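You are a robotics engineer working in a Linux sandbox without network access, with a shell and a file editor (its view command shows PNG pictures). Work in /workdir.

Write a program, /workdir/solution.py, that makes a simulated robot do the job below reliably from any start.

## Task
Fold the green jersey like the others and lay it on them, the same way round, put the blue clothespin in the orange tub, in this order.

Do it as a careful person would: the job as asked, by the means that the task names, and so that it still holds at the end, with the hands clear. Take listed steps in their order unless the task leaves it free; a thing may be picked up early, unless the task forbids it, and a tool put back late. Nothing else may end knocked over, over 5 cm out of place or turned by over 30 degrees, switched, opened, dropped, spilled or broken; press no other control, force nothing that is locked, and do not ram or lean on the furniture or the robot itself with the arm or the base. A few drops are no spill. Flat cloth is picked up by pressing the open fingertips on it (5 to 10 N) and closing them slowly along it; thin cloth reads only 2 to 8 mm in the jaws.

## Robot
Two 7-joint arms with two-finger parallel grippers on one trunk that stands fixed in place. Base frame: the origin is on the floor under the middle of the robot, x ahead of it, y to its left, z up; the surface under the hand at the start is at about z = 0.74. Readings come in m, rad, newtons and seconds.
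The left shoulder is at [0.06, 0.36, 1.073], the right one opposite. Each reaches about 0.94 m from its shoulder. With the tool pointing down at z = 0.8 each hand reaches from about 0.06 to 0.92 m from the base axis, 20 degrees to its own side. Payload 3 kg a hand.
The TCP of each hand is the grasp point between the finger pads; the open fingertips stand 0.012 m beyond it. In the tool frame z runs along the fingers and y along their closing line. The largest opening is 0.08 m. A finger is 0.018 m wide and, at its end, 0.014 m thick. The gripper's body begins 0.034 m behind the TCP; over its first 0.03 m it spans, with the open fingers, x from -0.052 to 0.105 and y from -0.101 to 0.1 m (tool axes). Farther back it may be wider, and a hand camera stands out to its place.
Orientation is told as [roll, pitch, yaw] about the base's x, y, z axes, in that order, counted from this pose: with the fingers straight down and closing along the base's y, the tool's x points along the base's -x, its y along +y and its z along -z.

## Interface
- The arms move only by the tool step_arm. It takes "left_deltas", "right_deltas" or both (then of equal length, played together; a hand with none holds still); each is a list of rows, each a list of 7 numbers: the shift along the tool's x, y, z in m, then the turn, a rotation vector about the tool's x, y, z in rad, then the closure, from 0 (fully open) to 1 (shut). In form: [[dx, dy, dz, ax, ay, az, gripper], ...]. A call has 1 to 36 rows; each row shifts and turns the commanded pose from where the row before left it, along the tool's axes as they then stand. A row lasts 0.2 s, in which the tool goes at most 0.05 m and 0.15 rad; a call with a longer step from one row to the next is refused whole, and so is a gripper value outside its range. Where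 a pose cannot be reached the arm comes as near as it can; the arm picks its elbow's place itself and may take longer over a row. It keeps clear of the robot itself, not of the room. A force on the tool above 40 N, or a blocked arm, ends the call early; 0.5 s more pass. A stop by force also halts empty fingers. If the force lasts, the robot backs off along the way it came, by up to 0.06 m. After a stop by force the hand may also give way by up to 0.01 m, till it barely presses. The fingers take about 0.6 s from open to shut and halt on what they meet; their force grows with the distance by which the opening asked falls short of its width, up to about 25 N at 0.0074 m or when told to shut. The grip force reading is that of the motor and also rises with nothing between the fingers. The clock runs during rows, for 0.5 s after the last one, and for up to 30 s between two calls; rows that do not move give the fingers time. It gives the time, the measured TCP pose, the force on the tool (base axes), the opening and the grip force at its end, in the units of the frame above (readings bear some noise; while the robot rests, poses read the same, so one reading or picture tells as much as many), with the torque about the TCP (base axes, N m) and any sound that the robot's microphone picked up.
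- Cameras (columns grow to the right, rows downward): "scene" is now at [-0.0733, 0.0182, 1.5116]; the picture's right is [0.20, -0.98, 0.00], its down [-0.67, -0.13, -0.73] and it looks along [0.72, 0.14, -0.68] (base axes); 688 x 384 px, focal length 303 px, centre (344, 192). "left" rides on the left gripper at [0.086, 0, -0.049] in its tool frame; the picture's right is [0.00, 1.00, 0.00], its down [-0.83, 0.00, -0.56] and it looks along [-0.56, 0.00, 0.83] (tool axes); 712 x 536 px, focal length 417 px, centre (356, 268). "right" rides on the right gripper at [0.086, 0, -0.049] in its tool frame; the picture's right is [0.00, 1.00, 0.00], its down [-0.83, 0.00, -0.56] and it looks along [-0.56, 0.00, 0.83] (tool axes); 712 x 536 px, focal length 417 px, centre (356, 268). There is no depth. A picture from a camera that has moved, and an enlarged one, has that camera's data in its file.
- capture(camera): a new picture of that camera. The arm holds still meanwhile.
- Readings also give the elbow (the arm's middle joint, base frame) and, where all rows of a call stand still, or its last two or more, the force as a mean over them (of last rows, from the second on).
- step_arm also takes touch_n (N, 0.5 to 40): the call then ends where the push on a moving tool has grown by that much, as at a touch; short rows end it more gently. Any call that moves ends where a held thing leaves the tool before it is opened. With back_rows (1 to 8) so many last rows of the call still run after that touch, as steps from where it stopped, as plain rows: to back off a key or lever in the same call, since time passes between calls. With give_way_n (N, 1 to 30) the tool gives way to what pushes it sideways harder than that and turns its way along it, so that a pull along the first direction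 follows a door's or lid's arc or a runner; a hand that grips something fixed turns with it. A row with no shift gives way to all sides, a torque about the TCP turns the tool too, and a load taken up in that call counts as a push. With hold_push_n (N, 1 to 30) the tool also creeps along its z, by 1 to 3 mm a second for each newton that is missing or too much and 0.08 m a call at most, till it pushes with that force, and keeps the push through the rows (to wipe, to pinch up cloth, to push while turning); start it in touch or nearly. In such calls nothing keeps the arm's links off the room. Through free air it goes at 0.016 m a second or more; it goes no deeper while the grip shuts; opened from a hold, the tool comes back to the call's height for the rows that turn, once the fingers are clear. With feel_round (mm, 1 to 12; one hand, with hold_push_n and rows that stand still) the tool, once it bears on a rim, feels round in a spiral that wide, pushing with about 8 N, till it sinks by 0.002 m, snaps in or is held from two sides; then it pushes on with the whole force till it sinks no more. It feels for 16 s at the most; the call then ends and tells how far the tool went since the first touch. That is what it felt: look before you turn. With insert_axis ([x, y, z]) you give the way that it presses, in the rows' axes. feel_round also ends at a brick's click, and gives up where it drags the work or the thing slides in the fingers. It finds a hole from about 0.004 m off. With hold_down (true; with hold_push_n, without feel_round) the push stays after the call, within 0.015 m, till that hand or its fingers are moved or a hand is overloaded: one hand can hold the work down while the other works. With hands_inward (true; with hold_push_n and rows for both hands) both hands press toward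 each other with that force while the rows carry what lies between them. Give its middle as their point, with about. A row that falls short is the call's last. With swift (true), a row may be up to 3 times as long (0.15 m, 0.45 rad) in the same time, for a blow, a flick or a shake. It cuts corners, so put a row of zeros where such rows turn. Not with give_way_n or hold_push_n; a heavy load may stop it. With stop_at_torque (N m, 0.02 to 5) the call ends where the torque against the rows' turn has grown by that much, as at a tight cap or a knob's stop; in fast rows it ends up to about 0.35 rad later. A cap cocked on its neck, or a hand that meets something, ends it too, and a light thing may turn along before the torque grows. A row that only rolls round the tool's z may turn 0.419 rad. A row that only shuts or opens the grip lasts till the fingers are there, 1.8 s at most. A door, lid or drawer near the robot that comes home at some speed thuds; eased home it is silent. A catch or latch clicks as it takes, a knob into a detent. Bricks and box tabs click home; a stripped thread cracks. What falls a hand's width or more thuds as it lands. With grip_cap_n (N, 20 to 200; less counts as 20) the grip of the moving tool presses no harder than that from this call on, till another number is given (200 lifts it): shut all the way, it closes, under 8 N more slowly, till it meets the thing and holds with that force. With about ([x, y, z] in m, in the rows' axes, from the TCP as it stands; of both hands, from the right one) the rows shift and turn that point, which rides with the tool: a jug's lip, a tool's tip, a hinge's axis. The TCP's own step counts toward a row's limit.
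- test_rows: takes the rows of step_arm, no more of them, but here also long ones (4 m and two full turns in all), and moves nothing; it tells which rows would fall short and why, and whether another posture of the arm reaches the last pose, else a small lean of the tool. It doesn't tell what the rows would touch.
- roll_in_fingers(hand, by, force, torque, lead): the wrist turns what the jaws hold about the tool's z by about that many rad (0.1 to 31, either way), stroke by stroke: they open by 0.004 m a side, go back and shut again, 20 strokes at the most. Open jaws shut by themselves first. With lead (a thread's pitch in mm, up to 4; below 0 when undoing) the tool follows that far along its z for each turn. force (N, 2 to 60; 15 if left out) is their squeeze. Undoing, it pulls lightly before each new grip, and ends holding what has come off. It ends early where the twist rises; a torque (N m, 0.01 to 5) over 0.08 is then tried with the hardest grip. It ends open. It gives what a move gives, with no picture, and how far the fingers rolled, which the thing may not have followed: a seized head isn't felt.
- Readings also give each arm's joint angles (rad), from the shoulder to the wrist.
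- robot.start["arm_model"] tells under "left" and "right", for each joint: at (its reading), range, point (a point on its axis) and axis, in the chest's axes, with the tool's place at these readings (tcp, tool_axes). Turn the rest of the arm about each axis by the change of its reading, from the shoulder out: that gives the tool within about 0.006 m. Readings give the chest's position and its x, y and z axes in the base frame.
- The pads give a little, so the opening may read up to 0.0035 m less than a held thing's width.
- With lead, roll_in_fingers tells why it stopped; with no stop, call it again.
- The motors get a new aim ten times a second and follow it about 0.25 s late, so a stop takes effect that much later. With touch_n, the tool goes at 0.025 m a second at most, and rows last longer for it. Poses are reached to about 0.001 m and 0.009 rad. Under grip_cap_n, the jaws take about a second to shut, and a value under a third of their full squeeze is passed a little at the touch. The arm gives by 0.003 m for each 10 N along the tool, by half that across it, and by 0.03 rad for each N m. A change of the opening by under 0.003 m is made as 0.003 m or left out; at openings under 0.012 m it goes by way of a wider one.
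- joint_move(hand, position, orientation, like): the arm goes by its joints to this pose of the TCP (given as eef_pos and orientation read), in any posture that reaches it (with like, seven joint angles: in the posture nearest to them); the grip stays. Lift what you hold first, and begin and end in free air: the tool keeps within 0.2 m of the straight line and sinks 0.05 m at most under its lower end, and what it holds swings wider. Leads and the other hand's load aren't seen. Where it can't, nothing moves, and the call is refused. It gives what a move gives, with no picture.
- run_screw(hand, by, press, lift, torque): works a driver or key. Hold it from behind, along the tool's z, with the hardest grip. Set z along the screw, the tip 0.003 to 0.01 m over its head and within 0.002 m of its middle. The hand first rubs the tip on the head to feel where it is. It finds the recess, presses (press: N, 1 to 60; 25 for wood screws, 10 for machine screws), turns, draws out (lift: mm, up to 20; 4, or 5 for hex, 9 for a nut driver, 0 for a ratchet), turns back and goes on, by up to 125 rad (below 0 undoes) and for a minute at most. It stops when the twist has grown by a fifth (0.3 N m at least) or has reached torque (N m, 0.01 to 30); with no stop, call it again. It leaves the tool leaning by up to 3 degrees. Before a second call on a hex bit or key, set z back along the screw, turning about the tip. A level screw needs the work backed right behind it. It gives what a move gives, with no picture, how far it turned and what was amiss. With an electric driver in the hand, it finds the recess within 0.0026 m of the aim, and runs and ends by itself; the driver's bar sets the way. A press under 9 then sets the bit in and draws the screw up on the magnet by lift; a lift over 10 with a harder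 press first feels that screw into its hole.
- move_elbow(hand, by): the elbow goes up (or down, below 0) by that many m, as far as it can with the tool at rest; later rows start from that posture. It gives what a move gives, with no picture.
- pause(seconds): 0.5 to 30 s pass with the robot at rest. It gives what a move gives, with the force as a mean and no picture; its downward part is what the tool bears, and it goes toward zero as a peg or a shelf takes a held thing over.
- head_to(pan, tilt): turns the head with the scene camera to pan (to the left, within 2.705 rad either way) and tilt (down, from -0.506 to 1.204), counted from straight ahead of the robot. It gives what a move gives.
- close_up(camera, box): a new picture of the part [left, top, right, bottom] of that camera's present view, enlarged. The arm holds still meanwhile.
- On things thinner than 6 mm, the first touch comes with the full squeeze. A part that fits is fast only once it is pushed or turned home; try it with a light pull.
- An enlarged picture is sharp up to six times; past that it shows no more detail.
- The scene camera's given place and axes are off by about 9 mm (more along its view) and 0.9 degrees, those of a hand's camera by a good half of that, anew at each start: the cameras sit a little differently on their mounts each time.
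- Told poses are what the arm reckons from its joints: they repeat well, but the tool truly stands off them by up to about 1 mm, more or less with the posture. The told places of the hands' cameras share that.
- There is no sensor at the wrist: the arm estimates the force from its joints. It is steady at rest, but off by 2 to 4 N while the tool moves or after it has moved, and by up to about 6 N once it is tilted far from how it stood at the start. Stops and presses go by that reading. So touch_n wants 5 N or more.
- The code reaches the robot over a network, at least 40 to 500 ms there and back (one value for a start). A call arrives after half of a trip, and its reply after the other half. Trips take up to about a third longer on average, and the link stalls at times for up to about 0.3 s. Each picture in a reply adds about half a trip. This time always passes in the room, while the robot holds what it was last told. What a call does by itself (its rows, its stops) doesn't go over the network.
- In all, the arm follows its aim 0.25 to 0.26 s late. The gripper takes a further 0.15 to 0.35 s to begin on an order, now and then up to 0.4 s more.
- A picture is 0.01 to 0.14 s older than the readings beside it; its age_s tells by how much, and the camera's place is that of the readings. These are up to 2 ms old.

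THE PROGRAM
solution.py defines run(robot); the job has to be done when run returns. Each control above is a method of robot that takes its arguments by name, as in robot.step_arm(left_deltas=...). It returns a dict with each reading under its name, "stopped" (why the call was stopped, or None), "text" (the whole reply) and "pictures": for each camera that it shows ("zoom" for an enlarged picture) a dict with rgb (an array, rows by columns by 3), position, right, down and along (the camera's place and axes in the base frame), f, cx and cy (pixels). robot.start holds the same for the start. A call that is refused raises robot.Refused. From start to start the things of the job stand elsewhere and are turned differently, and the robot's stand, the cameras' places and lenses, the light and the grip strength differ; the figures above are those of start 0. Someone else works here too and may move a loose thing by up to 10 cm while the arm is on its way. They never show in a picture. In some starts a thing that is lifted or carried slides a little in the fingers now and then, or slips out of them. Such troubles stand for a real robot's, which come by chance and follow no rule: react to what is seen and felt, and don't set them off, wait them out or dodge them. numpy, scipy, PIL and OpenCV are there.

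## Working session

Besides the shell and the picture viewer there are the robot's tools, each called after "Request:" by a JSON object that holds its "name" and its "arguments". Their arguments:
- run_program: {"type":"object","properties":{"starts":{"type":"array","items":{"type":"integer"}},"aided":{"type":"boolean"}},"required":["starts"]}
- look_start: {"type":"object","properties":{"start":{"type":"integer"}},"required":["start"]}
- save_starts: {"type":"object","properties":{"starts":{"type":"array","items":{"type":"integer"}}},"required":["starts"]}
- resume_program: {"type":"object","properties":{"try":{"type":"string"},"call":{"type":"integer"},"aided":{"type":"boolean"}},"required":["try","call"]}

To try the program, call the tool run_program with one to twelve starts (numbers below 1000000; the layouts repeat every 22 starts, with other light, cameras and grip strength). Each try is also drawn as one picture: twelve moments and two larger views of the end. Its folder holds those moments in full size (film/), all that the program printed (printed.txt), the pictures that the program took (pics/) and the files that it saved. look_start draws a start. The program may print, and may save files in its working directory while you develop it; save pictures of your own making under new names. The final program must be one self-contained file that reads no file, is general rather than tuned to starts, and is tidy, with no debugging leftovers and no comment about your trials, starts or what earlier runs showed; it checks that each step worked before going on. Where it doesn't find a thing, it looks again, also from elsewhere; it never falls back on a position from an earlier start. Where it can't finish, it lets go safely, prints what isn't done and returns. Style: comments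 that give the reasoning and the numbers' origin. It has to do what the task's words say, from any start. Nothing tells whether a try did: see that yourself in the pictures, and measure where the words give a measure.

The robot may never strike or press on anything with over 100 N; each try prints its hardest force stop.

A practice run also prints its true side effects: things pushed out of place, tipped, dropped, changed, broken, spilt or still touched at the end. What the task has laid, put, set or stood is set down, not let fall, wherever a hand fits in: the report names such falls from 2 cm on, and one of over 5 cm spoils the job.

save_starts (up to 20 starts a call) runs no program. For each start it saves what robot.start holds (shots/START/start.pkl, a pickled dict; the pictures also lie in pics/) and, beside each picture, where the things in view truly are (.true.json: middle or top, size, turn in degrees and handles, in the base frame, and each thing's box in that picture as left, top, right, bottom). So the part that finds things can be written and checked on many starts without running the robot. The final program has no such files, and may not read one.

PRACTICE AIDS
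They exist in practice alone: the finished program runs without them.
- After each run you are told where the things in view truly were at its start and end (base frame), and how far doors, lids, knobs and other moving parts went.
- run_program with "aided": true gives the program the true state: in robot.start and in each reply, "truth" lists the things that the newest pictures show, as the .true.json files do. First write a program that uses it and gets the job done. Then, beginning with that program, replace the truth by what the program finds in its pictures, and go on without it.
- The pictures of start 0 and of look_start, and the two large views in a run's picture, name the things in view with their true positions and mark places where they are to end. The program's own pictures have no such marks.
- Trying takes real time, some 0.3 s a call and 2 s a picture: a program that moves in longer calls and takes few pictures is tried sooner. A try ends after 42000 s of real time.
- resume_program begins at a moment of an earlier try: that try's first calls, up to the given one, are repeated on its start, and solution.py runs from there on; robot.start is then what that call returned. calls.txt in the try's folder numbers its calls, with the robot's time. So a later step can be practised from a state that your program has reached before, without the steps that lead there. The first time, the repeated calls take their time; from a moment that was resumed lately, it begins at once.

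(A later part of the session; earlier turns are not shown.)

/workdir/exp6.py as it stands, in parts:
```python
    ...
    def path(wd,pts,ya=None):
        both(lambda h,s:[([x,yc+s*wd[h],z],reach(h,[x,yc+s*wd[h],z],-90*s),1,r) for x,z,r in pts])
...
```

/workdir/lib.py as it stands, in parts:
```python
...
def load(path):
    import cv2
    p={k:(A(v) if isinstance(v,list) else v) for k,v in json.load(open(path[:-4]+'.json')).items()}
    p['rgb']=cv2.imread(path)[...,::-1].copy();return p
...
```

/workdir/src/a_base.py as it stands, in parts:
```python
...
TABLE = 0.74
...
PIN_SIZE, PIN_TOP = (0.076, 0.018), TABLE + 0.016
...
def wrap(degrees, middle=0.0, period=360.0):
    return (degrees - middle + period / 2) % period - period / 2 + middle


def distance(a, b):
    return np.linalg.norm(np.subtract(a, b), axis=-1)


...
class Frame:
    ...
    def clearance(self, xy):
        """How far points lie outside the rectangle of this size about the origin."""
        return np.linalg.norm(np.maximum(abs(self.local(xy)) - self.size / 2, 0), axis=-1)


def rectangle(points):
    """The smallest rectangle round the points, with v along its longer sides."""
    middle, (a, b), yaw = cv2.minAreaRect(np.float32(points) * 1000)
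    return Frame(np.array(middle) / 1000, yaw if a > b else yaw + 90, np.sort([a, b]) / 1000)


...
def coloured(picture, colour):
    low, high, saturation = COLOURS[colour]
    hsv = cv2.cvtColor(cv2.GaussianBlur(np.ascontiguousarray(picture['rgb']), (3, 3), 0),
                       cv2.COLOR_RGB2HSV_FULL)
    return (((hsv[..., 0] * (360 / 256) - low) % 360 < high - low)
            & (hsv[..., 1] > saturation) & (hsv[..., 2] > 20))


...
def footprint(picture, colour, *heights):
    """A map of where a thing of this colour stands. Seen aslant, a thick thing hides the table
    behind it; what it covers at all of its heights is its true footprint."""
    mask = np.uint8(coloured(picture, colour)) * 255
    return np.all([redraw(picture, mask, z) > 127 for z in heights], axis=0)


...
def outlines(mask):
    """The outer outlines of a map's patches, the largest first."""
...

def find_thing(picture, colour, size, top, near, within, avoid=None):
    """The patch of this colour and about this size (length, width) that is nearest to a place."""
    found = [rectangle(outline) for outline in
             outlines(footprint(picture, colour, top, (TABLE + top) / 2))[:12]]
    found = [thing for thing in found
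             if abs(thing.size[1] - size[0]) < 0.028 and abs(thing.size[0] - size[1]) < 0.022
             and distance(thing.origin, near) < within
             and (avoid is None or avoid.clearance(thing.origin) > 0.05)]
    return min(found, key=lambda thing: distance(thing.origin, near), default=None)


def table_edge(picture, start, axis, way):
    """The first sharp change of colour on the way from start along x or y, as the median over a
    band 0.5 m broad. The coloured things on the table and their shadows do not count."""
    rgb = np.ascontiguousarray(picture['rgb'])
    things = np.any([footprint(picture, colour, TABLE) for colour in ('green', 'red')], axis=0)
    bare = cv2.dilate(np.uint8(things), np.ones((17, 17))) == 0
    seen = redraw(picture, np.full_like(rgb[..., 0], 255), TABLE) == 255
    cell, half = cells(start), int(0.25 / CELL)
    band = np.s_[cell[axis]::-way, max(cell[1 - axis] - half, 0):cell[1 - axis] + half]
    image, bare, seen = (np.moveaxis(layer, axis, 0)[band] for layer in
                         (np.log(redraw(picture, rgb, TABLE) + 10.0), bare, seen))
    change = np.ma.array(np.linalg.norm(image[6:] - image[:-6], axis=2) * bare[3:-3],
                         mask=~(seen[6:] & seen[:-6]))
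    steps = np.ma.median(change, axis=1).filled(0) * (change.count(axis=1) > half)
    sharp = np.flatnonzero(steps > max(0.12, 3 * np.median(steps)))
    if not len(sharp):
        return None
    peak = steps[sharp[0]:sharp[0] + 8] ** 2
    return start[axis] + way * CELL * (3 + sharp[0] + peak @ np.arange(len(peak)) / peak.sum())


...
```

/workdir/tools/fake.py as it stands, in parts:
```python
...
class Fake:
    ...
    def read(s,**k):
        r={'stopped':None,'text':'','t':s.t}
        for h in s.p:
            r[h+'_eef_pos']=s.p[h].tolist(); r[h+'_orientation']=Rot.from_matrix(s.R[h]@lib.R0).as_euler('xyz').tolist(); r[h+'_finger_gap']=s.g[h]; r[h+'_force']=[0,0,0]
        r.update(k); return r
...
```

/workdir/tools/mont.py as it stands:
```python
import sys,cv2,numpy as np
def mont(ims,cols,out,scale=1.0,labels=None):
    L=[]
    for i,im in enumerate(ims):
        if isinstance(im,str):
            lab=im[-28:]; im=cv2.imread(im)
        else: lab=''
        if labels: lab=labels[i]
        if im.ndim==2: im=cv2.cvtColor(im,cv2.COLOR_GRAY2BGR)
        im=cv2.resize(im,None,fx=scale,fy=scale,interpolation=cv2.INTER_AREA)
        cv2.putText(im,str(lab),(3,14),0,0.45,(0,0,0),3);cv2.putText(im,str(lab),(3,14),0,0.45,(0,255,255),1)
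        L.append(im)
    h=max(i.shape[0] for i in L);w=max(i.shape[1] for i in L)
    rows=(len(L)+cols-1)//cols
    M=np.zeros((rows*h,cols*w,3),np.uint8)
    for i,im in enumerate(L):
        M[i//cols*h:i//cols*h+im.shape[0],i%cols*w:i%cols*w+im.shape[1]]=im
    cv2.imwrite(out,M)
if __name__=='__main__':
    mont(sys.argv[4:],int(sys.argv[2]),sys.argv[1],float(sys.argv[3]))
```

View /workdir/view/s49.png

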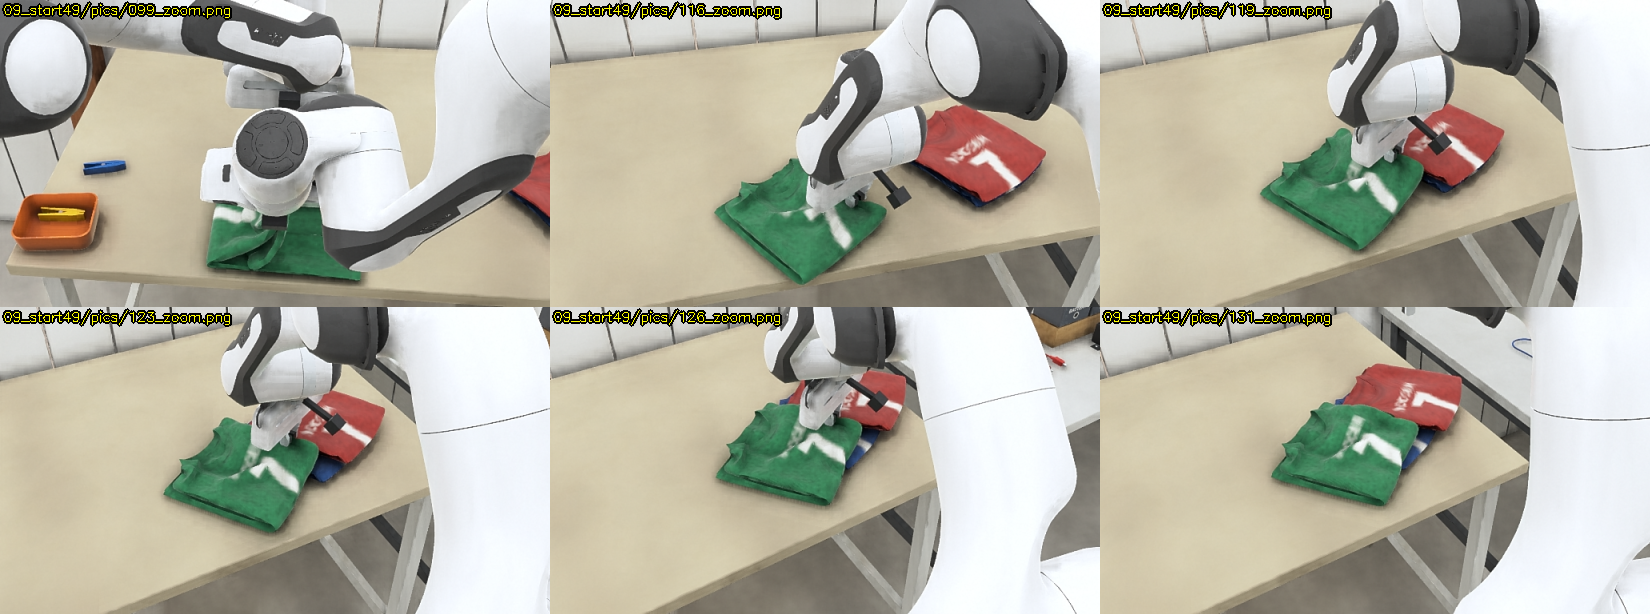

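```bash
cd /workdir; tail -1 runs/009_start49/log.txt; cat runs/009_start49/printed.txt | tail; python3 - <<'E'
import json,glob
f=sorted(glob.glob('shots/5/pics/*.true.json'))
print(f)
for g in f:
    for t in json.load(open(g)) if isinstance(json.load(open(g)),list) else json.load(open(g)).get('things',[]):
        print(g[-22:],t)
E
```

```text
end {'green soccer jersey': ([0.694, -0.483, 0.766], None), 'blue clothespin': ([0.607, 0.235, 0.752], -84.0), 'yellow clothespin': ([0.65, 0.229, 0.752], -87.0), 'orange tub': ([0.62, 0.225, 0.76], -84.0), 'folded red soccer jersey': ([0.783, -0.66, 0.771], -46.0), 'folded blue soccer jersey': ([0.752, -0.566, 0.75], -59.0)}
['shots/5/pics/000_left.true.json', 'shots/5/pics/000_right.true.json', 'shots/5/pics/000_scene.true.json']
ics/000_left.true.json {'name': 'green soccer jersey', 'centre': [0.737, -0.136, 0.766], 'corners': [[0.674, -0.001, 0.748], [0.632, -0.21, 0.746], [0.789, -0.259, 0.769], [0.833, -0.064, 0.743]], 'top_z': 0.82, 'own_corners': [[0.693, -0.176, 0.746], [0.702, -0.124, 0.742], [0.757, -0.164, 0.741], [0.686, 0.001, 0.747]], 'lies_open': 0.2, 'neck': [0.761, -0.086, 0.742], 'box': [0, 148, 58, 315]}
ics/000_left.true.json {'name': 'blue clothespin', 'centre': [0.736, 0.189, 0.748], 'size': [0.076, 0.018, 0.016], 'yaw': -74.0, 'tilt': 0, 'foot_top_z': [0.74, 0.755], 'box': [228, 211, 305, 247]}
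ics/000_left.true.json {'name': 'pin tub', 'top': [0.627, 0.229, 0.744], 'size': [0.111, 0.086], 'yaw': -83.0}
ics/000_left.true.json {'name': 'orange tub', 'centre': [0.627, 0.229, 0.76], 'size': [0.125, 0.1, 0.04], 'yaw': -83.0, 'tilt': 0, 'foot_top_z': [0.74, 0.78], 'box': [202, 53, 375, 195]}
ics/000_left.true.json {'name': 'yellow clothespin', 'centre': [0.65, 0.231, 0.752], 'size': [0.076, 0.018, 0.016], 'yaw': -87.0, 'tilt': 0, 'foot_top_z': [0.744, 0.759], 'box': [256, 134, 346, 161]}
ics/000_left.true.json {'name': 'folded red soccer jersey', 'centre': [0.715, -0.478, 0.771], 'size': [0.215, 0.244, 0.021], 'yaw': -60.0, 'tilt': 0, 'foot_top_z': [0.761, 0.781]}
ics/000_left.true.json {'name': 'folded blue soccer jersey', 'centre': [0.727, -0.479, 0.75], 'size': [0.215, 0.244, 0.021], 'yaw': -63.0, 'tilt': 0, 'foot_top_z': [0.738, 0.762]}
cs/000_right.true.json {'name': 'green soccer jersey', 'centre': [0.737, -0.136, 0.766], 'corners': [[0.674, -0.001, 0.748], [0.632, -0.21, 0.746], [0.789, -0.259, 0.769], [0.833, -0.064, 0.743]], 'top_z': 0.82, 'own_corners': [[0.693, -0.176, 0.746], [0.702, -0.124, 0.742], [0.757, -0.164, 0.741], [0.686, 0.001, 0.747]], 'lies_open': 0.2, 'neck': [0.761, -0.086, 0.742], 'box': [348, 196, 597, 376]}
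cs/000_right.true.json {'name': 'blue clothespin', 'centre': [0.736, 0.189, 0.748], 'size': [0.076, 0.018, 0.016], 'yaw': -74.0, 'tilt': 0, 'foot_top_z': [0.74, 0.755], 'box': [704, 282, 712, 296]}
cs/000_right.true.json {'name': 'pin tub', 'top': [0.627, 0.229, 0.744], 'size': [0.111, 0.086], 'yaw': -83.0}
cs/000_right.true.json {'name': 'orange tub', 'centre': [0.627, 0.229, 0.76], 'size': [0.125, 0.1, 0.04], 'yaw': -83.0, 'tilt': 0, 'foot_top_z': [0.74, 0.78]}
cs/000_right.true.json {'name': 'yellow clothespin', 'centre': [0.65, 0.231, 0.752], 'size': [0.076, 0.018, 0.016], 'yaw': -87.0, 'tilt': 0, 'foot_top_z': [0.744, 0.759]}
cs/000_right.true.json {'name': 'folded red soccer jersey', 'centre': [0.715, -0.478, 0.771], 'size': [0.215, 0.244, 0.021], 'yaw': -60.0, 'tilt': 0, 'foot_top_z': [0.761, 0.781], 'box': [0, 156, 273, 373]}
cs/000_right.true.json {'name': 'folded blue soccer jersey', 'centre': [0.727, -0.479, 0.75], 'size': [0.215, 0.244, 0.021], 'yaw': -63.0, 'tilt': 0, 'foot_top_z': [0.738, 0.762], 'box': [127, 159, 274, 318]}
cs/000_scene.true.json {'name': 'green soccer jersey', 'centre': [0.737, -0.136, 0.766], 'corners': [[0.674, -0.001, 0.748], [0.632, -0.21, 0.746], [0.789, -0.259, 0.769], [0.833, -0.064, 0.743]], 'top_z': 0.82, 'own_corners': [[0.693, -0.176, 0.746], [0.702, -0.124, 0.742], [0.757, -0.164, 0.741], [0.686, 0.001, 0.747]], 'lies_open': 0.2, 'neck': [0.761, -0.086, 0.742], 'box': [348, 165, 411, 209]}
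cs/000_scene.true.json {'name': 'blue clothespin', 'centre': [0.736, 0.189, 0.748], 'size': [0.076, 0.018, 0.016], 'yaw': -74.0, 'tilt': 0, 'foot_top_z': [0.74, 0.755], 'box': [292, 183, 311, 191]}
cs/000_scene.true.json {'name': 'pin tub', 'top': [0.627, 0.229, 0.744], 'size': [0.111, 0.086], 'yaw': -83.0}
cs/000_scene.true.json {'name': 'orange tub', 'centre': [0.627, 0.229, 0.76], 'size': [0.125, 0.1, 0.04], 'yaw': -83.0, 'tilt': 0, 'foot_top_z': [0.74, 0.78], 'box': [268, 191, 303, 217]}
cs/000_scene.true.json {'name': 'yellow clothespin', 'centre': [0.65, 0.231, 0.752], 'size': [0.076, 0.018, 0.016], 'yaw': -87.0, 'tilt': 0, 'foot_top_z': [0.744, 0.759], 'box': [277, 198, 298, 204]}
cs/000_scene.true.json {'name': 'folded red soccer jersey', 'centre': [0.715, -0.478, 0.771], 'size': [0.215, 0.244, 0.021], 'yaw': -60.0, 'tilt': 0, 'foot_top_z': [0.761, 0.781], 'box': [433, 169, 511, 217]}
cs/000_scene.true.json {'name': 'folded blue soccer jersey', 'centre': [0.727, -0.479, 0.75], 'size': [0.215, 0.244, 0.021], 'yaw': -63.0, 'tilt': 0, 'foot_top_z': [0.738, 0.762], 'box': [432, 182, 508, 219]}
```

```bash
cd /workdir; P=runs/009_start49/pics; python3 - <<'E'
import cv2,sys
sys.path.insert(0,'tools')
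from mont import mont
P='runs/009_start49/pics/'
ims=[]
for n,(x,y) in (('116',(430,200)),('119',(370,200)),('123',(370,190)),('126',(350,160))):
    im=cv2.imread(P+n+'_zoom.png'); print(im.shape)
    ims.append(im[max(y-130,0):y+150,x-200:x+200])
ims.append(cv2.resize(cv2.imread(P+'129_right.png'),None,fx=0.55,fy=0.55))
ims.append(cv2.resize(cv2.imread(P+'110_right.png'),None,fx=0.55,fy=0.55))
mont(ims,3,'view/s49b.png',1.4)
E
```

```text
(384, 688, 3)
(384, 688, 3)
(384, 688, 3)
(384, 688, 3)
```

View /workdir/view/s49b.png

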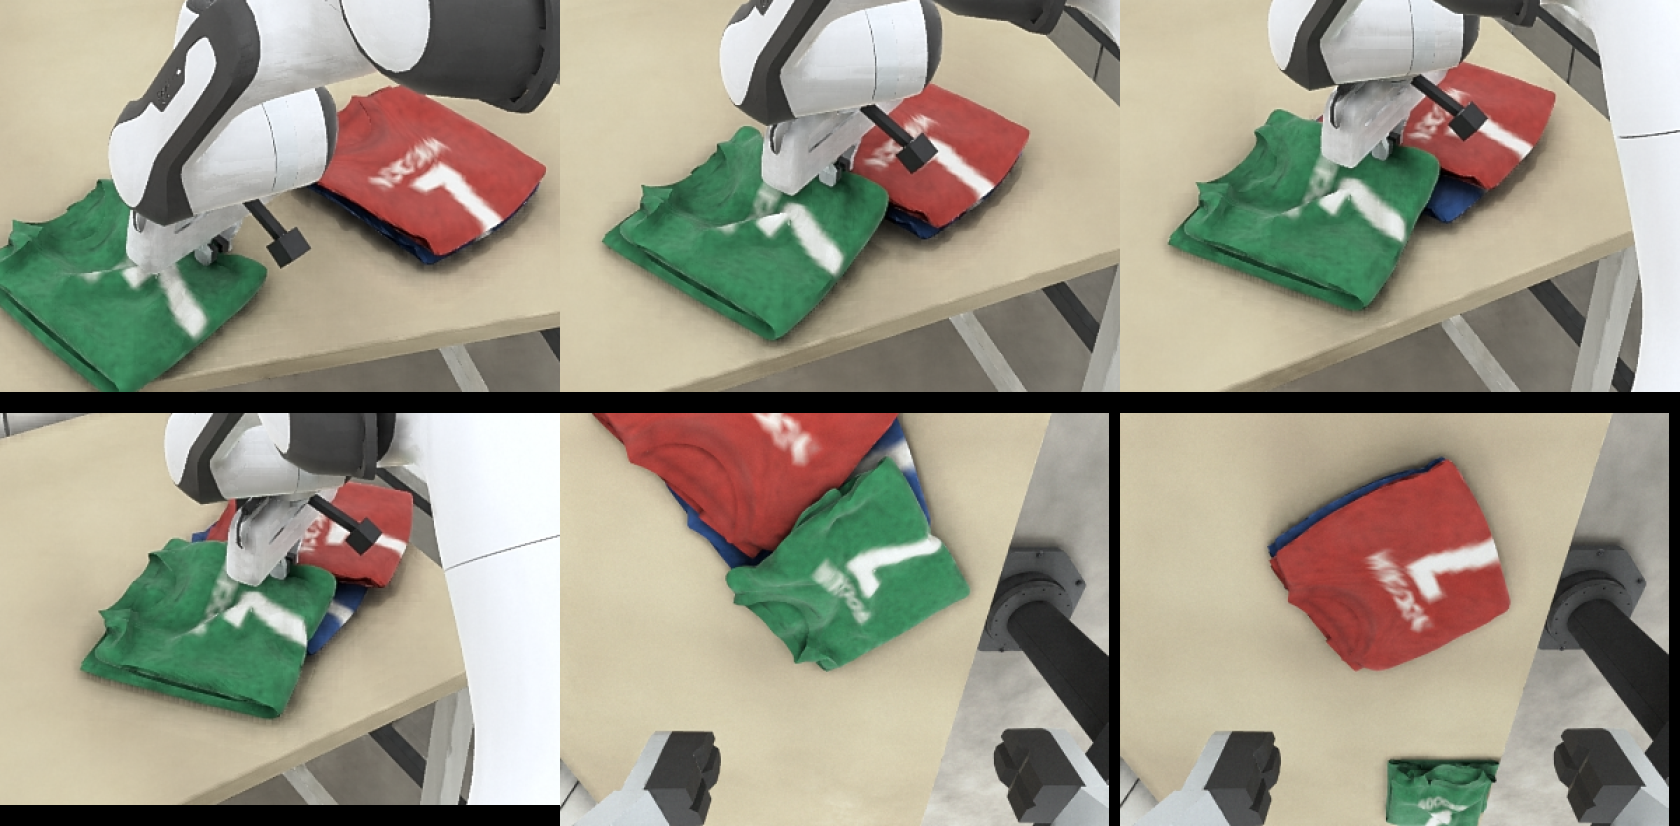

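```bash
cd /workdir; grep -n "VAR\|def \|variant" exp6.py | tail -50; ls view | tr '\n' ' '; for d in runs/006_*; do echo $d $(ls $d | grep -v -e pics -e film -e calls -e solution | tr '\n' ' '); done
```

```text
5:def G(w): return 1-w/0.08
6:VAR={ # route, opening, half, carry, taper
11:def run(robot):
13:    route,w,halfmode,carry,taper=VAR[n];b.log('variant',VAR[n])
18:    def both(f,hs=HS,**k): return b.go(**{h:f(h,SG[h]) for h in hs},**k)
20:    def scene(): return b.cap('scene',[144,80,544,304])
22:    def look(hs=HS,up=True):
27:    def zp(R,z): t=np.arccos(min(1,-R[2,2]));return z-0.012+0.012*np.cos(t)+0.009*np.sin(t)
28:    def pinch(P,R,w=w,z=Z):
31:    def release(hs=HS,w=0.03):
33:    def grab(h,i,out=0.0,R=None,up=0.02,inn=0.008):
35:        def tgt():
40:    def pinchR(h,p,yaw):
62:    def hold(wd,z,x,t=0):
64:    def path(wd,pts,ya=None):
66:    def away(wd,xe,z0=1.13):
119:    def fit(O,side,lo,hi):
131:    def arc(h,s):
141:    def roll(va,vb,hgt=0.19):
a.png b.png fp0.png fp1.png m.png p2.png s49.png s49b.png z7.png runs/006_start117 log.txt printed.txt top1.png
runs/006_start139 log.txt printed.txt top1.png
runs/006_start161 log.txt printed.txt top1.png top2.png top3.png top4.png top9.png
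runs/006_start183 log.txt printed.txt top1.png top2.png top3.png top4.png top9.png
runs/006_start205 log.txt printed.txt top1.png top2.png top3.png top4.png top9.png
runs/006_start227 log.txt printed.txt top1.png top2.png top3.png top9.png
runs/006_start249 log.txt printed.txt top1.png top2.png top3.png top9.png
runs/006_start29 log.txt printed.txt top1.png top2.png top3.png top4.png top5.png top9.png
runs/006_start51 log.txt printed.txt top1.png top2.png top3.png top4.png top5.png top9.png
runs/006_start7 log.txt printed.txt top1.png top2.png top3.png top4.png top5.png top9.png
runs/006_start73 log.txt printed.txt top1.png top2.png top3.png top4.png top5.png top9.png
runs/006_start95 log.txt printed.txt top1.png
```

```bash
cd /workdir; sed -n 6,10p exp6.py; sed -n 150,215p exp6.py | cut -c1-230; for s in 29 51 7 73; do ls runs/006_start$s/pics | grep zoom.png | tail -4 | tr '\n' ' '; echo; done
```

```text
VAR={ # route, opening, half, carry, taper
7:('P2',0.035,'two','mid',0),29:('P2',0.025,'one','mid',0),51:('P2',0.035,'one','mid',1),73:('P2',0.03,'slide','corner',0),
95:('P4',0.035,'two','mid2',0),117:('P4',0.03,'one','mid2',1),139:('P4',0.025,'collar','mid',0),
161:('P1',0.035,'two','mid',0),183:('P1',0.03,'one','mid2',0),205:('P1',0.025,'one','mid',1),
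227:('P3',0.035,'two','corner',0),249:('P3',0.03,'one','mid',0)}
        both(lambda h,s:[([*F(uu[h],v0+0.02+(v1-0.025-v0-0.02)*a),z],(reach(h,[*F(uu[h],v1),0.78],135*sc if h==H else -45*sc,0 if h==H else 15) if a>0.4 else None),1,3) for a,z in((0.25,0.96),(0.5,0.91),(0.8,0.84),(1,0.775))])
        scene();release()
    elif halfmode=='slide':
        park(C);p=F(0,v0+0.014);pinch({H:p},{H:ori(yaw+(0 if H=='right' else 0),0)})
        b.go(**{H:[([*F(0,v0+0.03),0.83],None,1,3),([*F(0,v0+0.02),1.0],None,1,6)]})
        scene();v1=(A(b.jersey()['neck'][:2])-org)@ev+0.025;b.log('collar now',v1)
        b.go(**{H:[([*F(0,v0+0.02+(v1-0.025-v0-0.02)*a),z],reach(H,[*F(0,v1),0.78],yaw),1,3) for a,z in((0.25,0.96),(0.5,0.91),(0.8,0.84),(1,0.775))]})
        scene();release([H])
    else:
        h=H if halfmode=='one' else C;park(OT[h]);va,vb=(v0+0.014,v1-0.025) if halfmode=='one' else (v1-0.035,v0+0.03)
        if h=='left' and F(0,min(va*sc,vb*sc)*sc)[1]<-0.2: h='right';b.go(left=[([0.5,0.42,1.05],None,None)])
        ya=yaw+(90 if h=='right' else -90) if taper else yaw
        pinch({h:F(0,va)},{h:pinchR(h,F(0,va),ya)},0.045 if taper else w,0.752 if taper else Z)
        b.go(**{h:[([*F(0,v),z],reach(h,[*F(0,v),z],ya),1,2) for v,z in roll(va,vb)]});scene();release([h])
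    O=look()
    # ---- carry
    sd=-1 if halfmode=='collar' else 1
    u=(O-org)@eu;v=(O-org)@ev*sd;v0=np.median(v[(abs(u)<0.06)&(v<v.mean())]);v1=np.median(v[(abs(u)<0.08)&(v>v.mean())]);sel=(v>v0+0.02)&(v<v0+0.1);um=(u[sel].max()+u[sel].min())/2
    b.log('bundle',v0,v1,um,u[sel].max()-u[sel].min());park('left')
    uo=0.085 if carry=='corner' else 0
    p=F(um-uo,sd*(v0+(0.012 if carry!='mid2' else 0.02)));body=np.degrees(np.arctan2(sd*ev[1],sd*ev[0]))
    face=body+180 if sd>0 else body  # where the print faces once it hangs
    y1=phi+90;y0=y1-((phi-face+180)%360-180)
    pinch({'right':p},{'right':lean(y0,0) if stretch('right',[*p,Z],lean(y0))<0.703 else pinchR('right',p,y0)},0.04 if carry!='mid2' else 0.065,0.753)
    q=p+0.06*sd*ev
    b.go(right=[([*(p+0.01*sd*ev),0.82],None,1,3),([*q,1.04],reach('right',[*q,1.04],y0),1,7),([0.66,-0.25,1.07],lean(y1),1,8),(None,None,1,2)]);scene()
    e=A([np.cos(np.radians(phi)),np.sin(np.radians(phi))]);side=A([-e[1],e[0]])*uo*(-sc)
    W=[([*(pile+side+e*a),z],r) for a,z,r in((0.14,1.06,3),(0.135,1.01,3),(0.0,0.885,6),(-0.108,0.80,5))]
    b.go(right=[(q,reach('right',q,y1,20),1,r) for q,r in W]);release(['right'],0.04)
    b.go(right=[([pile[0]-0.16,pile[1],1.08],ori(0,0,180),0)]);b.cap('right');b.go(right=[([pile[0],pile[1]-0.15,1.08],IN(-1),0)]);pic=b.cap('right')
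    j=int((0.6-pile[1]-0.36)/RES);cv2.imwrite('top9.png',rect(pic,0.79)[35:305,j:j+360,::-1])
    b.log('end',time.time())
048_zoom.png 057_zoom.png 067_zoom.png 077_zoom.png 
048_zoom.png 058_zoom.png 068_zoom.png 078_zoom.png 
058_zoom.png 067_zoom.png 069_zoom.png 079_zoom.png 
059_zoom.png 070_zoom.png 072_zoom.png 083_zoom.png 
```

```bash
cd /workdir; python3 - <<'E'
import cv2,sys,glob
sys.path.insert(0,'tools')
from mont import mont
ims=[];lab=[]
for s in (7,29,51,73):
    d=f'runs/006_start{s}/'
    z=sorted(glob.glob(d+'pics/*zoom.png'))[-1]
    ims.append(cv2.resize(cv2.imread(z)[:,150:600],None,fx=0.8,fy=0.8));lab.append(f'{s} hang')
for n in ('top5','top9'):
  for s in (7,29,51,73):
    ims.append(cv2.imread(f'runs/006_start{s}/{n}.png'));lab.append(f'{s} {n}')
mont(ims,4,'view/m.png',1.1,lab)
E
```

```text
(no output)
```

View /workdir/view/m.png

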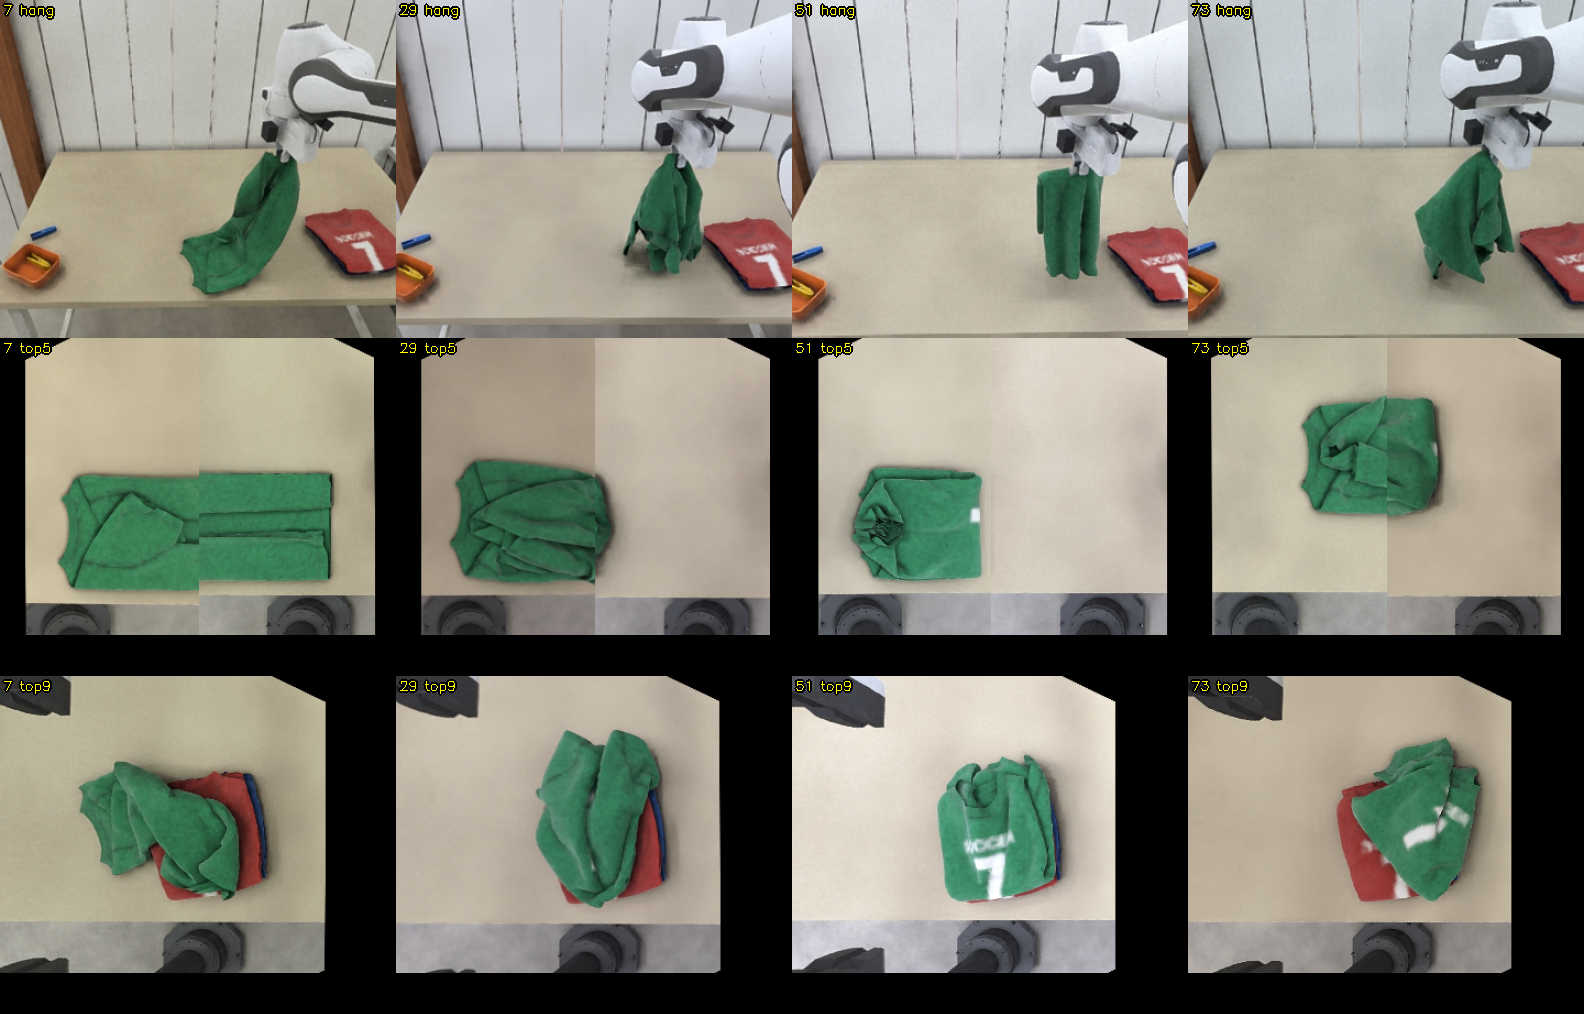

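```bash
cd /workdir; grep -n "find_thing\|SETBACK" runs/009_start44/log.txt | head -20; ls runs/009_start44/pics | grep png | tr '\n' ' '; cat lib.py | head -30
```

```text
17:   find_thing F(0.590,0.337 100.3 0.109x0.122)
18:   find_thing F(0.821,0.353 137.3 0.021x0.071)
23:   find_thing F(0.600,0.337 99.0 0.098x0.121)
27:   find_thing F(0.600,0.337 99.0 0.098x0.121)
35:   find_thing F(0.593,0.535 98.7 0.098x0.117)
39:   find_thing None
43:   find_thing F(0.820,0.352 135.0 0.020x0.071)
46:   find_thing None
50:   find_thing F(0.820,0.352 135.0 0.020x0.071)
53:   find_thing None
57:   find_thing F(0.821,0.353 137.3 0.021x0.071)
60:   find_thing None
64:   find_thing F(0.821,0.353 137.3 0.021x0.071)
65:SETBACK the blue clothespin was not seen clearly
000_left.png 000_right.png 000_scene.png 003_zoom.png 006_zoom.png 008_right.png 011_right.png 015_left.png 017_left.png 026_left.png 028_left.png 032_zoom.png 034_left.png 038_zoom.png 040_left.png 044_zoom.png 046_left.png 050_zoom.png import time, os, json, numpy as np
from scipy.spatial.transform import Rotation as Rot
R0=np.diag([-1.,1.,-1.])
A=np.array
def rmat(rpy): return Rot.from_euler('xyz',rpy).as_matrix()@R0
def ori(head=0,tilt=0,roll=0):
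    "tool leaning by tilt (deg) toward the heading head, rolled about its own z"
    return Rot.from_euler('ZY',[head,-tilt],degrees=True).as_matrix()@R0@Rot.from_euler('z',roll,degrees=True).as_matrix()
def rv2m(v):
    t=np.linalg.norm(v)
    if t<1e-12: return np.eye(3)
    k=v/t;K=A([[0,-k[2],k[1]],[k[2],0,-k[0]],[-k[1],k[0],0]])
    return np.eye(3)+np.sin(t)*K+(1-np.cos(t))*K@K
def m2rv(R): return Rot.from_matrix(R).as_rotvec()
class Kin:
    def __init__(s,m,chest=(0,0,1.073)):
        s.at=A(m['at']);s.rng=A(m['range']);s.pt=A(m['point'])+chest;s.ax=A(m['axis']);s.ax/=np.linalg.norm(s.ax,axis=1)[:,None]
        s.tcp=A(m['tcp'])+chest;u,_,v=np.linalg.svd(A(m['tool_axes']).T);s.R=u@v
    def fk(s,q):
        R=np.eye(3);t=np.zeros(3);P=[];X=[]
        for i in range(7):
            P.append(R@s.pt[i]+t);X.append(R@s.ax[i])
            r=rv2m(s.ax[i]*(q[i]-s.at[i]));t=t+R@(s.pt[i]-r@s.pt[i]);R=R@r
        return R@s.tcp+t,R@s.R,A(P),A(X)
    def ik(s,p,R,q,n=40):
        q=A(q,float);mid=s.rng.mean(1);half=(s.rng[:,1]-s.rng[:,0])/2
        for it in range(n):
            pp,RR,P,X=s.fk(q)
            e=np.r_[p-pp,0.3*m2rv(R@RR.T)]
            J=np.r_[np.cross(X,pp-P).T,0.3*X.T]
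```

```bash
cd /workdir; for s in 46 61 65 48; do echo == $s; grep -n "take_shoulders\|SETBACK\|turn_flat\|SOFT" runs/009_start$s/log.txt | cut -c1-520; done; grep -A3 "SETBACK" runs/009_start58/log.txt | cut -c1-300
```

```text
== 46
132:#93 fold_in_half/take_shoulders   real 15 t 205.6 | l n12 [0.7149, 0.2109, 0.9508] F[-2.0, -2.7, 0.2] gap 0.0398 | r n12 [0.4976, -0.1497, 0.9484] F[-1.4, 1.0, 0.3] gap 0.04
133:#94 fold_in_half/take_shoulders   real 4 t 207.0 | l n3 [0.7148, 0.211, 0.8098] F[-3.0, -0.9, 0.1] gap 0.0398
134:#95 take_shoulders/pinch   real 7 t 209.1 | l n16 [0.7144, 0.2112, 0.8113] F[-0.8, -1.9, -1.1] gap 0.0398 | r n16 [0.5381, 0.1069, 0.8547] F[0.5, -0.3, 2.8] gap 0.04 !! None ['right hand out of reach, approached as far as the arm can: row 7 (row 7: the arm would meet the other arm; short by 0.032 m and 0.0 rad)']
135:SETBACK the left hand fell short of its aim
137:SETBACK the left hand lost what it held
139:SETBACK the right hand lost what it held
144:    holds, poses = self.take_shoulders(strip, uv)
146:  File "solution.py", line 1057, in take_shoulders
== 61
111:#78 fold_in_half/take_shoulders   real 11 t 167.4 | l n12 [0.6996, 0.272, 0.9501] F[-2.9, 1.3, 0.0] gap 0.0397 | r n12 [0.4899, -0.1505, 0.9499] F[-0.3, -1.2, 1.4] gap 0.0401
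112:#79 fold_in_half/take_shoulders   real 4 t 168.7 | l n3 [0.6988, 0.2707, 0.8104] F[-0.4, 2.5, -0.6] gap 0.0397
113:#80 take_shoulders/pinch   real 8 t 171.1 | l n17 [0.6989, 0.2705, 0.8106] F[1.4, 2.6, -0.7] gap 0.0397 | r n17 [0.5341, 0.1689, 0.8488] F[-1.6, -2.3, 1.6] gap 0.0401 !! None ['right hand out of reach, approached as far as the arm can: row 8 (row 8: the arm would meet the other arm; short by 0.023 m and 0.0 rad)']
114:SETBACK the left hand fell short of its aim
116:SETBACK the left hand lost what it held
118:SETBACK the right hand lost what it held
123:    holds, poses = self.take_shoulders(strip, uv)
125:  File "solution.py", line 1057, in take_shoulders
== 65
142:#100 fold_in_half/take_shoulders   real 9 t 215.7 | l n12 [0.6902, 0.2149, 0.9505] F[-0.5, -0.6, -0.1] gap 0.04 | r n12 [0.4801, -0.1496, 0.9506] F[0.2, 1.7, 1.3] gap 0.0398
143:#101 fold_in_half/take_shoulders   real 7 t 217.2 | l n3 [0.6895, 0.2151, 0.8088] F[1.0, 0.7, 0.2] gap 0.04
144:#102 take_shoulders/pinch   real 144 t 224.3 | l n16 [0.6922, 0.2132, 0.7562] F[-0.1, 0.0, 5.5] gap 0.0034 | r n16 [0.541, 0.222, 0.7582] F[-0.8, 1.2, 5.5] gap 0.0
146:SETBACK the right hand fell short of its aim
== 48
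99:SOFT the first side fold is crooked
108:#75 fold_in_half/take_shoulders   real 13 t 181.5 | l n12 [0.7117, 0.2176, 0.9552] F[-0.3, 1.6, 1.4] gap 0.04 | r n12 [0.4758, -0.149, 0.9499] F[0.9, -0.2, -0.7] gap 0.04
109:#76 fold_in_half/take_shoulders   real 5 t 183.0 | l n3 [0.712, 0.2183, 0.8148] F[-1.9, 1.1, -0.7] gap 0.04
110:#77 take_shoulders/pinch   real 210 t 193.1 | l n16 [0.7122, 0.2181, 0.7574] F[-2.5, 1.5, 2.4] gap 0.0026 | r n16 [0.5363, 0.2347, 0.7589] F[-0.6, -0.5, 5.1] gap 0.0038
125:#88 turn_flat/pinch   real 251 t 222.7 | l n13 [0.7115, 0.1165, 0.7583] F[-3.5, 1.3, 4.7] gap 0.0086 | r n13 [0.5432, -0.0884, 0.753] F[-1.0, -0.4, 0.4] gap 0.0
127:#90 turn_flat/pinch   real 64 t 227.7 | r n8 [0.5431, -0.0905, 0.7521] F[-1.1, 0.0, 2.3] gap 0.0
129:#92 turn_flat/pinch   real 93 t 233.1 | r n8 [0.5434, -0.0896, 0.7523] F[-1.2, -0.5, 5.9] gap 0.0
131:SETBACK the cloth could not be pinched up
SETBACK the move was stopped: stopped in row 2 (left hand): the force on the tool passed its limit at 46 N (the readings are from after the stop) (hand on the other arm); the commanded pose is now the measured one
#43 let_go/release   real 6 t 65.6 | l n3 [0.7014, 0.0197, 1.0501] F[-0.8, 2.0, -1.9] gap 0.0449 | r n3 [0.7481, -0.1222, 1.0308] F[-0.2, -3.9, 1.4] gap 0.0449 !! None ['stops so far: 1, the hardest at 46 N']
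#44 _fold/rest   real 10 t 68.3 | l n10 [0.5501, 0.399, 1.1708] F[0.4, -1.0, -0.2] gap 0.0799 | r n10 [0.5489, -0.399, 1.1691] F[-0.3, -0.2, -0.7] gap 0.0799 !! None ['stops so far: 1, the hardest at 46 N']
#45 inspect/look   real 9 t 70.3 | l n7 [0.617, 0.333, 0.9399] F[0.2, -0.5, 0.8] gap 0.0799 !! None ['stops so far: 1, the hardest at 46 N']
```

```bash
cd /workdir; grep -n "def load" -A12 lib.py; cat > /tmp/t3.py <<'E'
import sys,glob,cv2,numpy as np,json
sys.path[:0]=['/workdir','/workdir/tools']
exec(open('/workdir/src/a_base.py').read())
from lib import load
from mont import mont
ims=[];lab=[]
for s,n in ((44,'028_left'),(49,'146_left'),(50,None),(52,None)):
    if n is None:
        n=sorted(glob.glob(f'runs/009_start{s}/pics/*_left.png'))[-1].split('/')[-1][:-4]
    p=load(f'runs/009_start{s}/pics/{n}.png')
    m=coloured(p,'blue'); r,c=np.argwhere(m).mean(0).astype(int) if m.any() else (268,356)
    r,c=np.clip(r,130,400),np.clip(c,130,580)
    ims+= [p['rgb'][r-130:r+130,c-130:c+130,::-1].copy(),np.uint8(m[r-130:r+130,c-130:c+130])*255];lab+=[s,'']
    hsv=cv2.cvtColor(np.ascontiguousarray(p['rgb']),cv2.COLOR_RGB2HSV_FULL)
    print(s,n,np.percentile(hsv[m],[5,50,95],axis=0).tolist(),[np.round(rectangle(o).size,3) for o in outlines(footprint(p,'blue',PIN_TOP,(TABLE+PIN_TOP)/2))[:4]])
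mont(ims,4,'view/m.png',1.0,lab)
E
python3 /tmp/t3.py
```

```text
46:def load(path):
47-    import cv2
48-    p={k:(A(v) if isinstance(v,list) else v) for k,v in json.load(open(path[:-4]+'.json')).items()}
49-    p['rgb']=cv2.imread(path)[...,::-1].copy();return p
50-class Bot:
51-    def __init__(s,robot):
52-        s.r=robot;s.f=open('log.txt','w');s.st=robot.start;s.truth=s.st.get('truth');s.t0=time.time();s.n=0
53-        s.g={h:(0. if s.st[h+'_finger_gap']>0.07 else 1. if s.st[h+'_finger_gap']<0.015 else 1-s.st[h+'_finger_gap']/0.08) for h in('left','right')}
54-    def pose(s,h): return A(s.st[h+'_eef_pos']),rmat(s.st[h+'_orientation'])
55-    def call(s,name,**k):
56-        t=time.time();r=getattr(s.r,name)(**k);s.n+=1
57-        if 'left_eef_pos' in r: s.st=r
58-        if r.get('truth'): s.truth=r['truth']
44 028_left [[153.0, 114.7, 84.7], [154.0, 162.0, 184.0], [157.0, 174.0, 193.0]] [array([0.015, 0.037])]
49 146_left [[153.0, 112.0, 91.0], [154.0, 149.0, 191.0], [156.0, 159.0, 199.0]] [array([0.016, 0.043]), array([0.004, 0.004])]
50 047_left [[155.0, 108.0, 87.0], [157.0, 165.0, 186.0], [159.0, 174.0, 197.0]] [array([0.015, 0.052]), array([0.004, 0.006])]
52 056_left [[153.0, 107.60000000000001, 153.0], [154.0, 142.0, 206.0], [157.0, 147.0, 212.0]] [array([0.014, 0.046]), array([0.004, 0.01 ])]
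```

View /workdir/view/m.png

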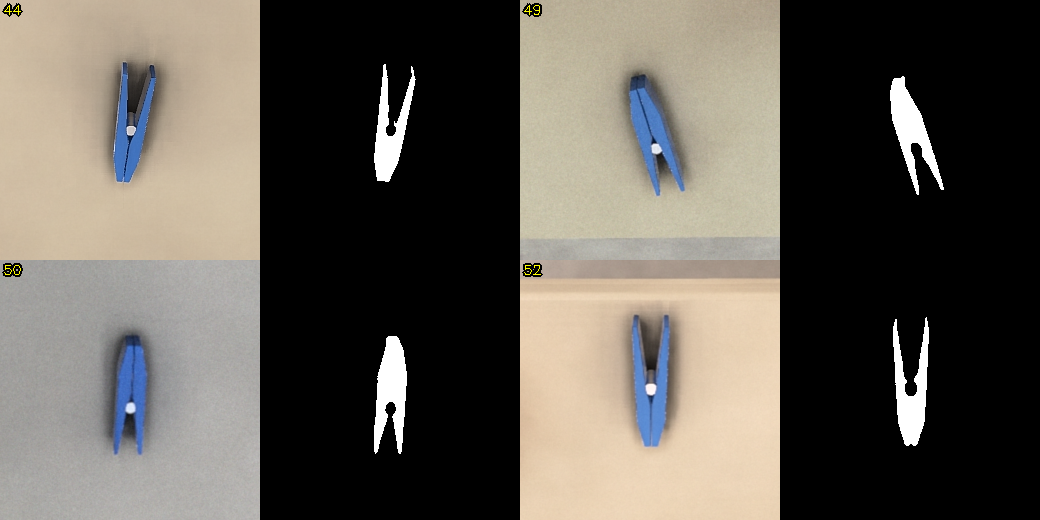

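```bash
cd /workdir; python3 - <<'E'
import re
s=open('src/a_base.py').read()
old=s[s.index('def find_thing'):s.index('def table_edge')]
new='''def find_thing(picture, colour, size, top, near, within, avoid=None):
    """The patch of this colour and about this size (length, width) that is nearest to a place.
    Gaps as wide as that between a pin's two thin legs are filled."""
    disc = cv2.getStructuringElement(cv2.MORPH_ELLIPSE, (11, 11))
    upper, lower = (cv2.morphologyEx(np.uint8(footprint(picture, colour, z)), cv2.MORPH_CLOSE, disc)
                    for z in (top, (TABLE + top) / 2))
    found = [thing for thing in map(rectangle, outlines(upper & lower)[:12])
             if abs(thing.size[1] - size[0]) < 0.028 and abs(thing.size[0] - size[1]) < 0.022
             and distance(thing.origin, near) < within
             and (avoid is None or avoid.clearance(thing.origin) > 0.05)]
    return min(found, key=lambda thing: distance(thing.origin, near), default=None)


'''
open('src/a_base.py','w').write(s.replace(old,new))
E
cat > /tmp/t3.py <<'E'
import sys,glob,cv2,numpy as np,json
sys.path[:0]=['/workdir','/workdir/tools']
exec(open('/workdir/src/a_base.py').read())
from lib import load
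for d in sorted(glob.glob('runs/009_start*')):
    s=int(d.split('start')[1]); T=[t for f in glob.glob(f'shots/{s%22}/pics/*.true.json') for t in json.load(open(f)) if t['name']=='blue clothespin'][0]
    out=[]
    for f in sorted(glob.glob(d+'/pics/*_left.png')+glob.glob(d+'/pics/*_right.png')):
        p=load(f)
        if p['position'][2]>0.96 or coloured(p,'blue').sum()<500: continue
        r=find_thing(p,'blue',PIN_SIZE,PIN_TOP,T['centre'][:2],0.5)
        out.append(None if r is None else (np.round(r.origin-T['centre'][:2],3).tolist(),round(wrap(r.yaw-T['yaw'],0,180)),np.round(r.size,3).tolist()))
    print(s,out[:4])
E
python3 /tmp/t3.py; grep -n "strip\|J {" runs/009_start65/log.txt | tail -3 | cut -c1-300; python3 - <<'E'
import cv2,sys
sys.path.insert(0,'tools')
from mont import mont
import glob
ims=[];lab=[]
for s in (65,48,49,46):
    f=glob.glob(f'runs/009_start{s}/top*_strip.png')[0]; ims.append(cv2.imread(f)[100:]);lab.append(s)
for s in (48,49):
    f=glob.glob(f'runs/009_start{s}/top*_bundle.png')[0]; ims.append(cv2.imread(f)[100:]);lab.append(s)
mont(ims,2,'view/m.png',2.4,lab)
E
```

```text
139:#99 strip/from_above capture right real 3 t None
140:   J {'own_corners': [[0.67, -0.234, 0.758], [0.574, -0.253, 0.754], [0.622, 0.119, 0.765], [0.556, 0.136, 0.753]], 'neck': [0.594, 0.231, 0.742], 'top_z': 0.774, 'lies_open': 0.52}
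141:   strip (F(0.623,-0.250 90.9), [[-0.1, 0.104], [-0.095, 0.093], [-0.092, 0.092]], np.float64(0.498))Traceback (most recent call last):
  File "/tmp/t3.py", line 6, in <module>
    s=int(d.split('start')[1]); T=[t for f in glob.glob(f'shots/{s%22}/pics/*.true.json') for t in json.load(open(f)) if t['name']=='blue clothespin'][0]
                                                                                                                         ~^^^^^^^^
TypeError: string indices must be integers, not 'str'
```

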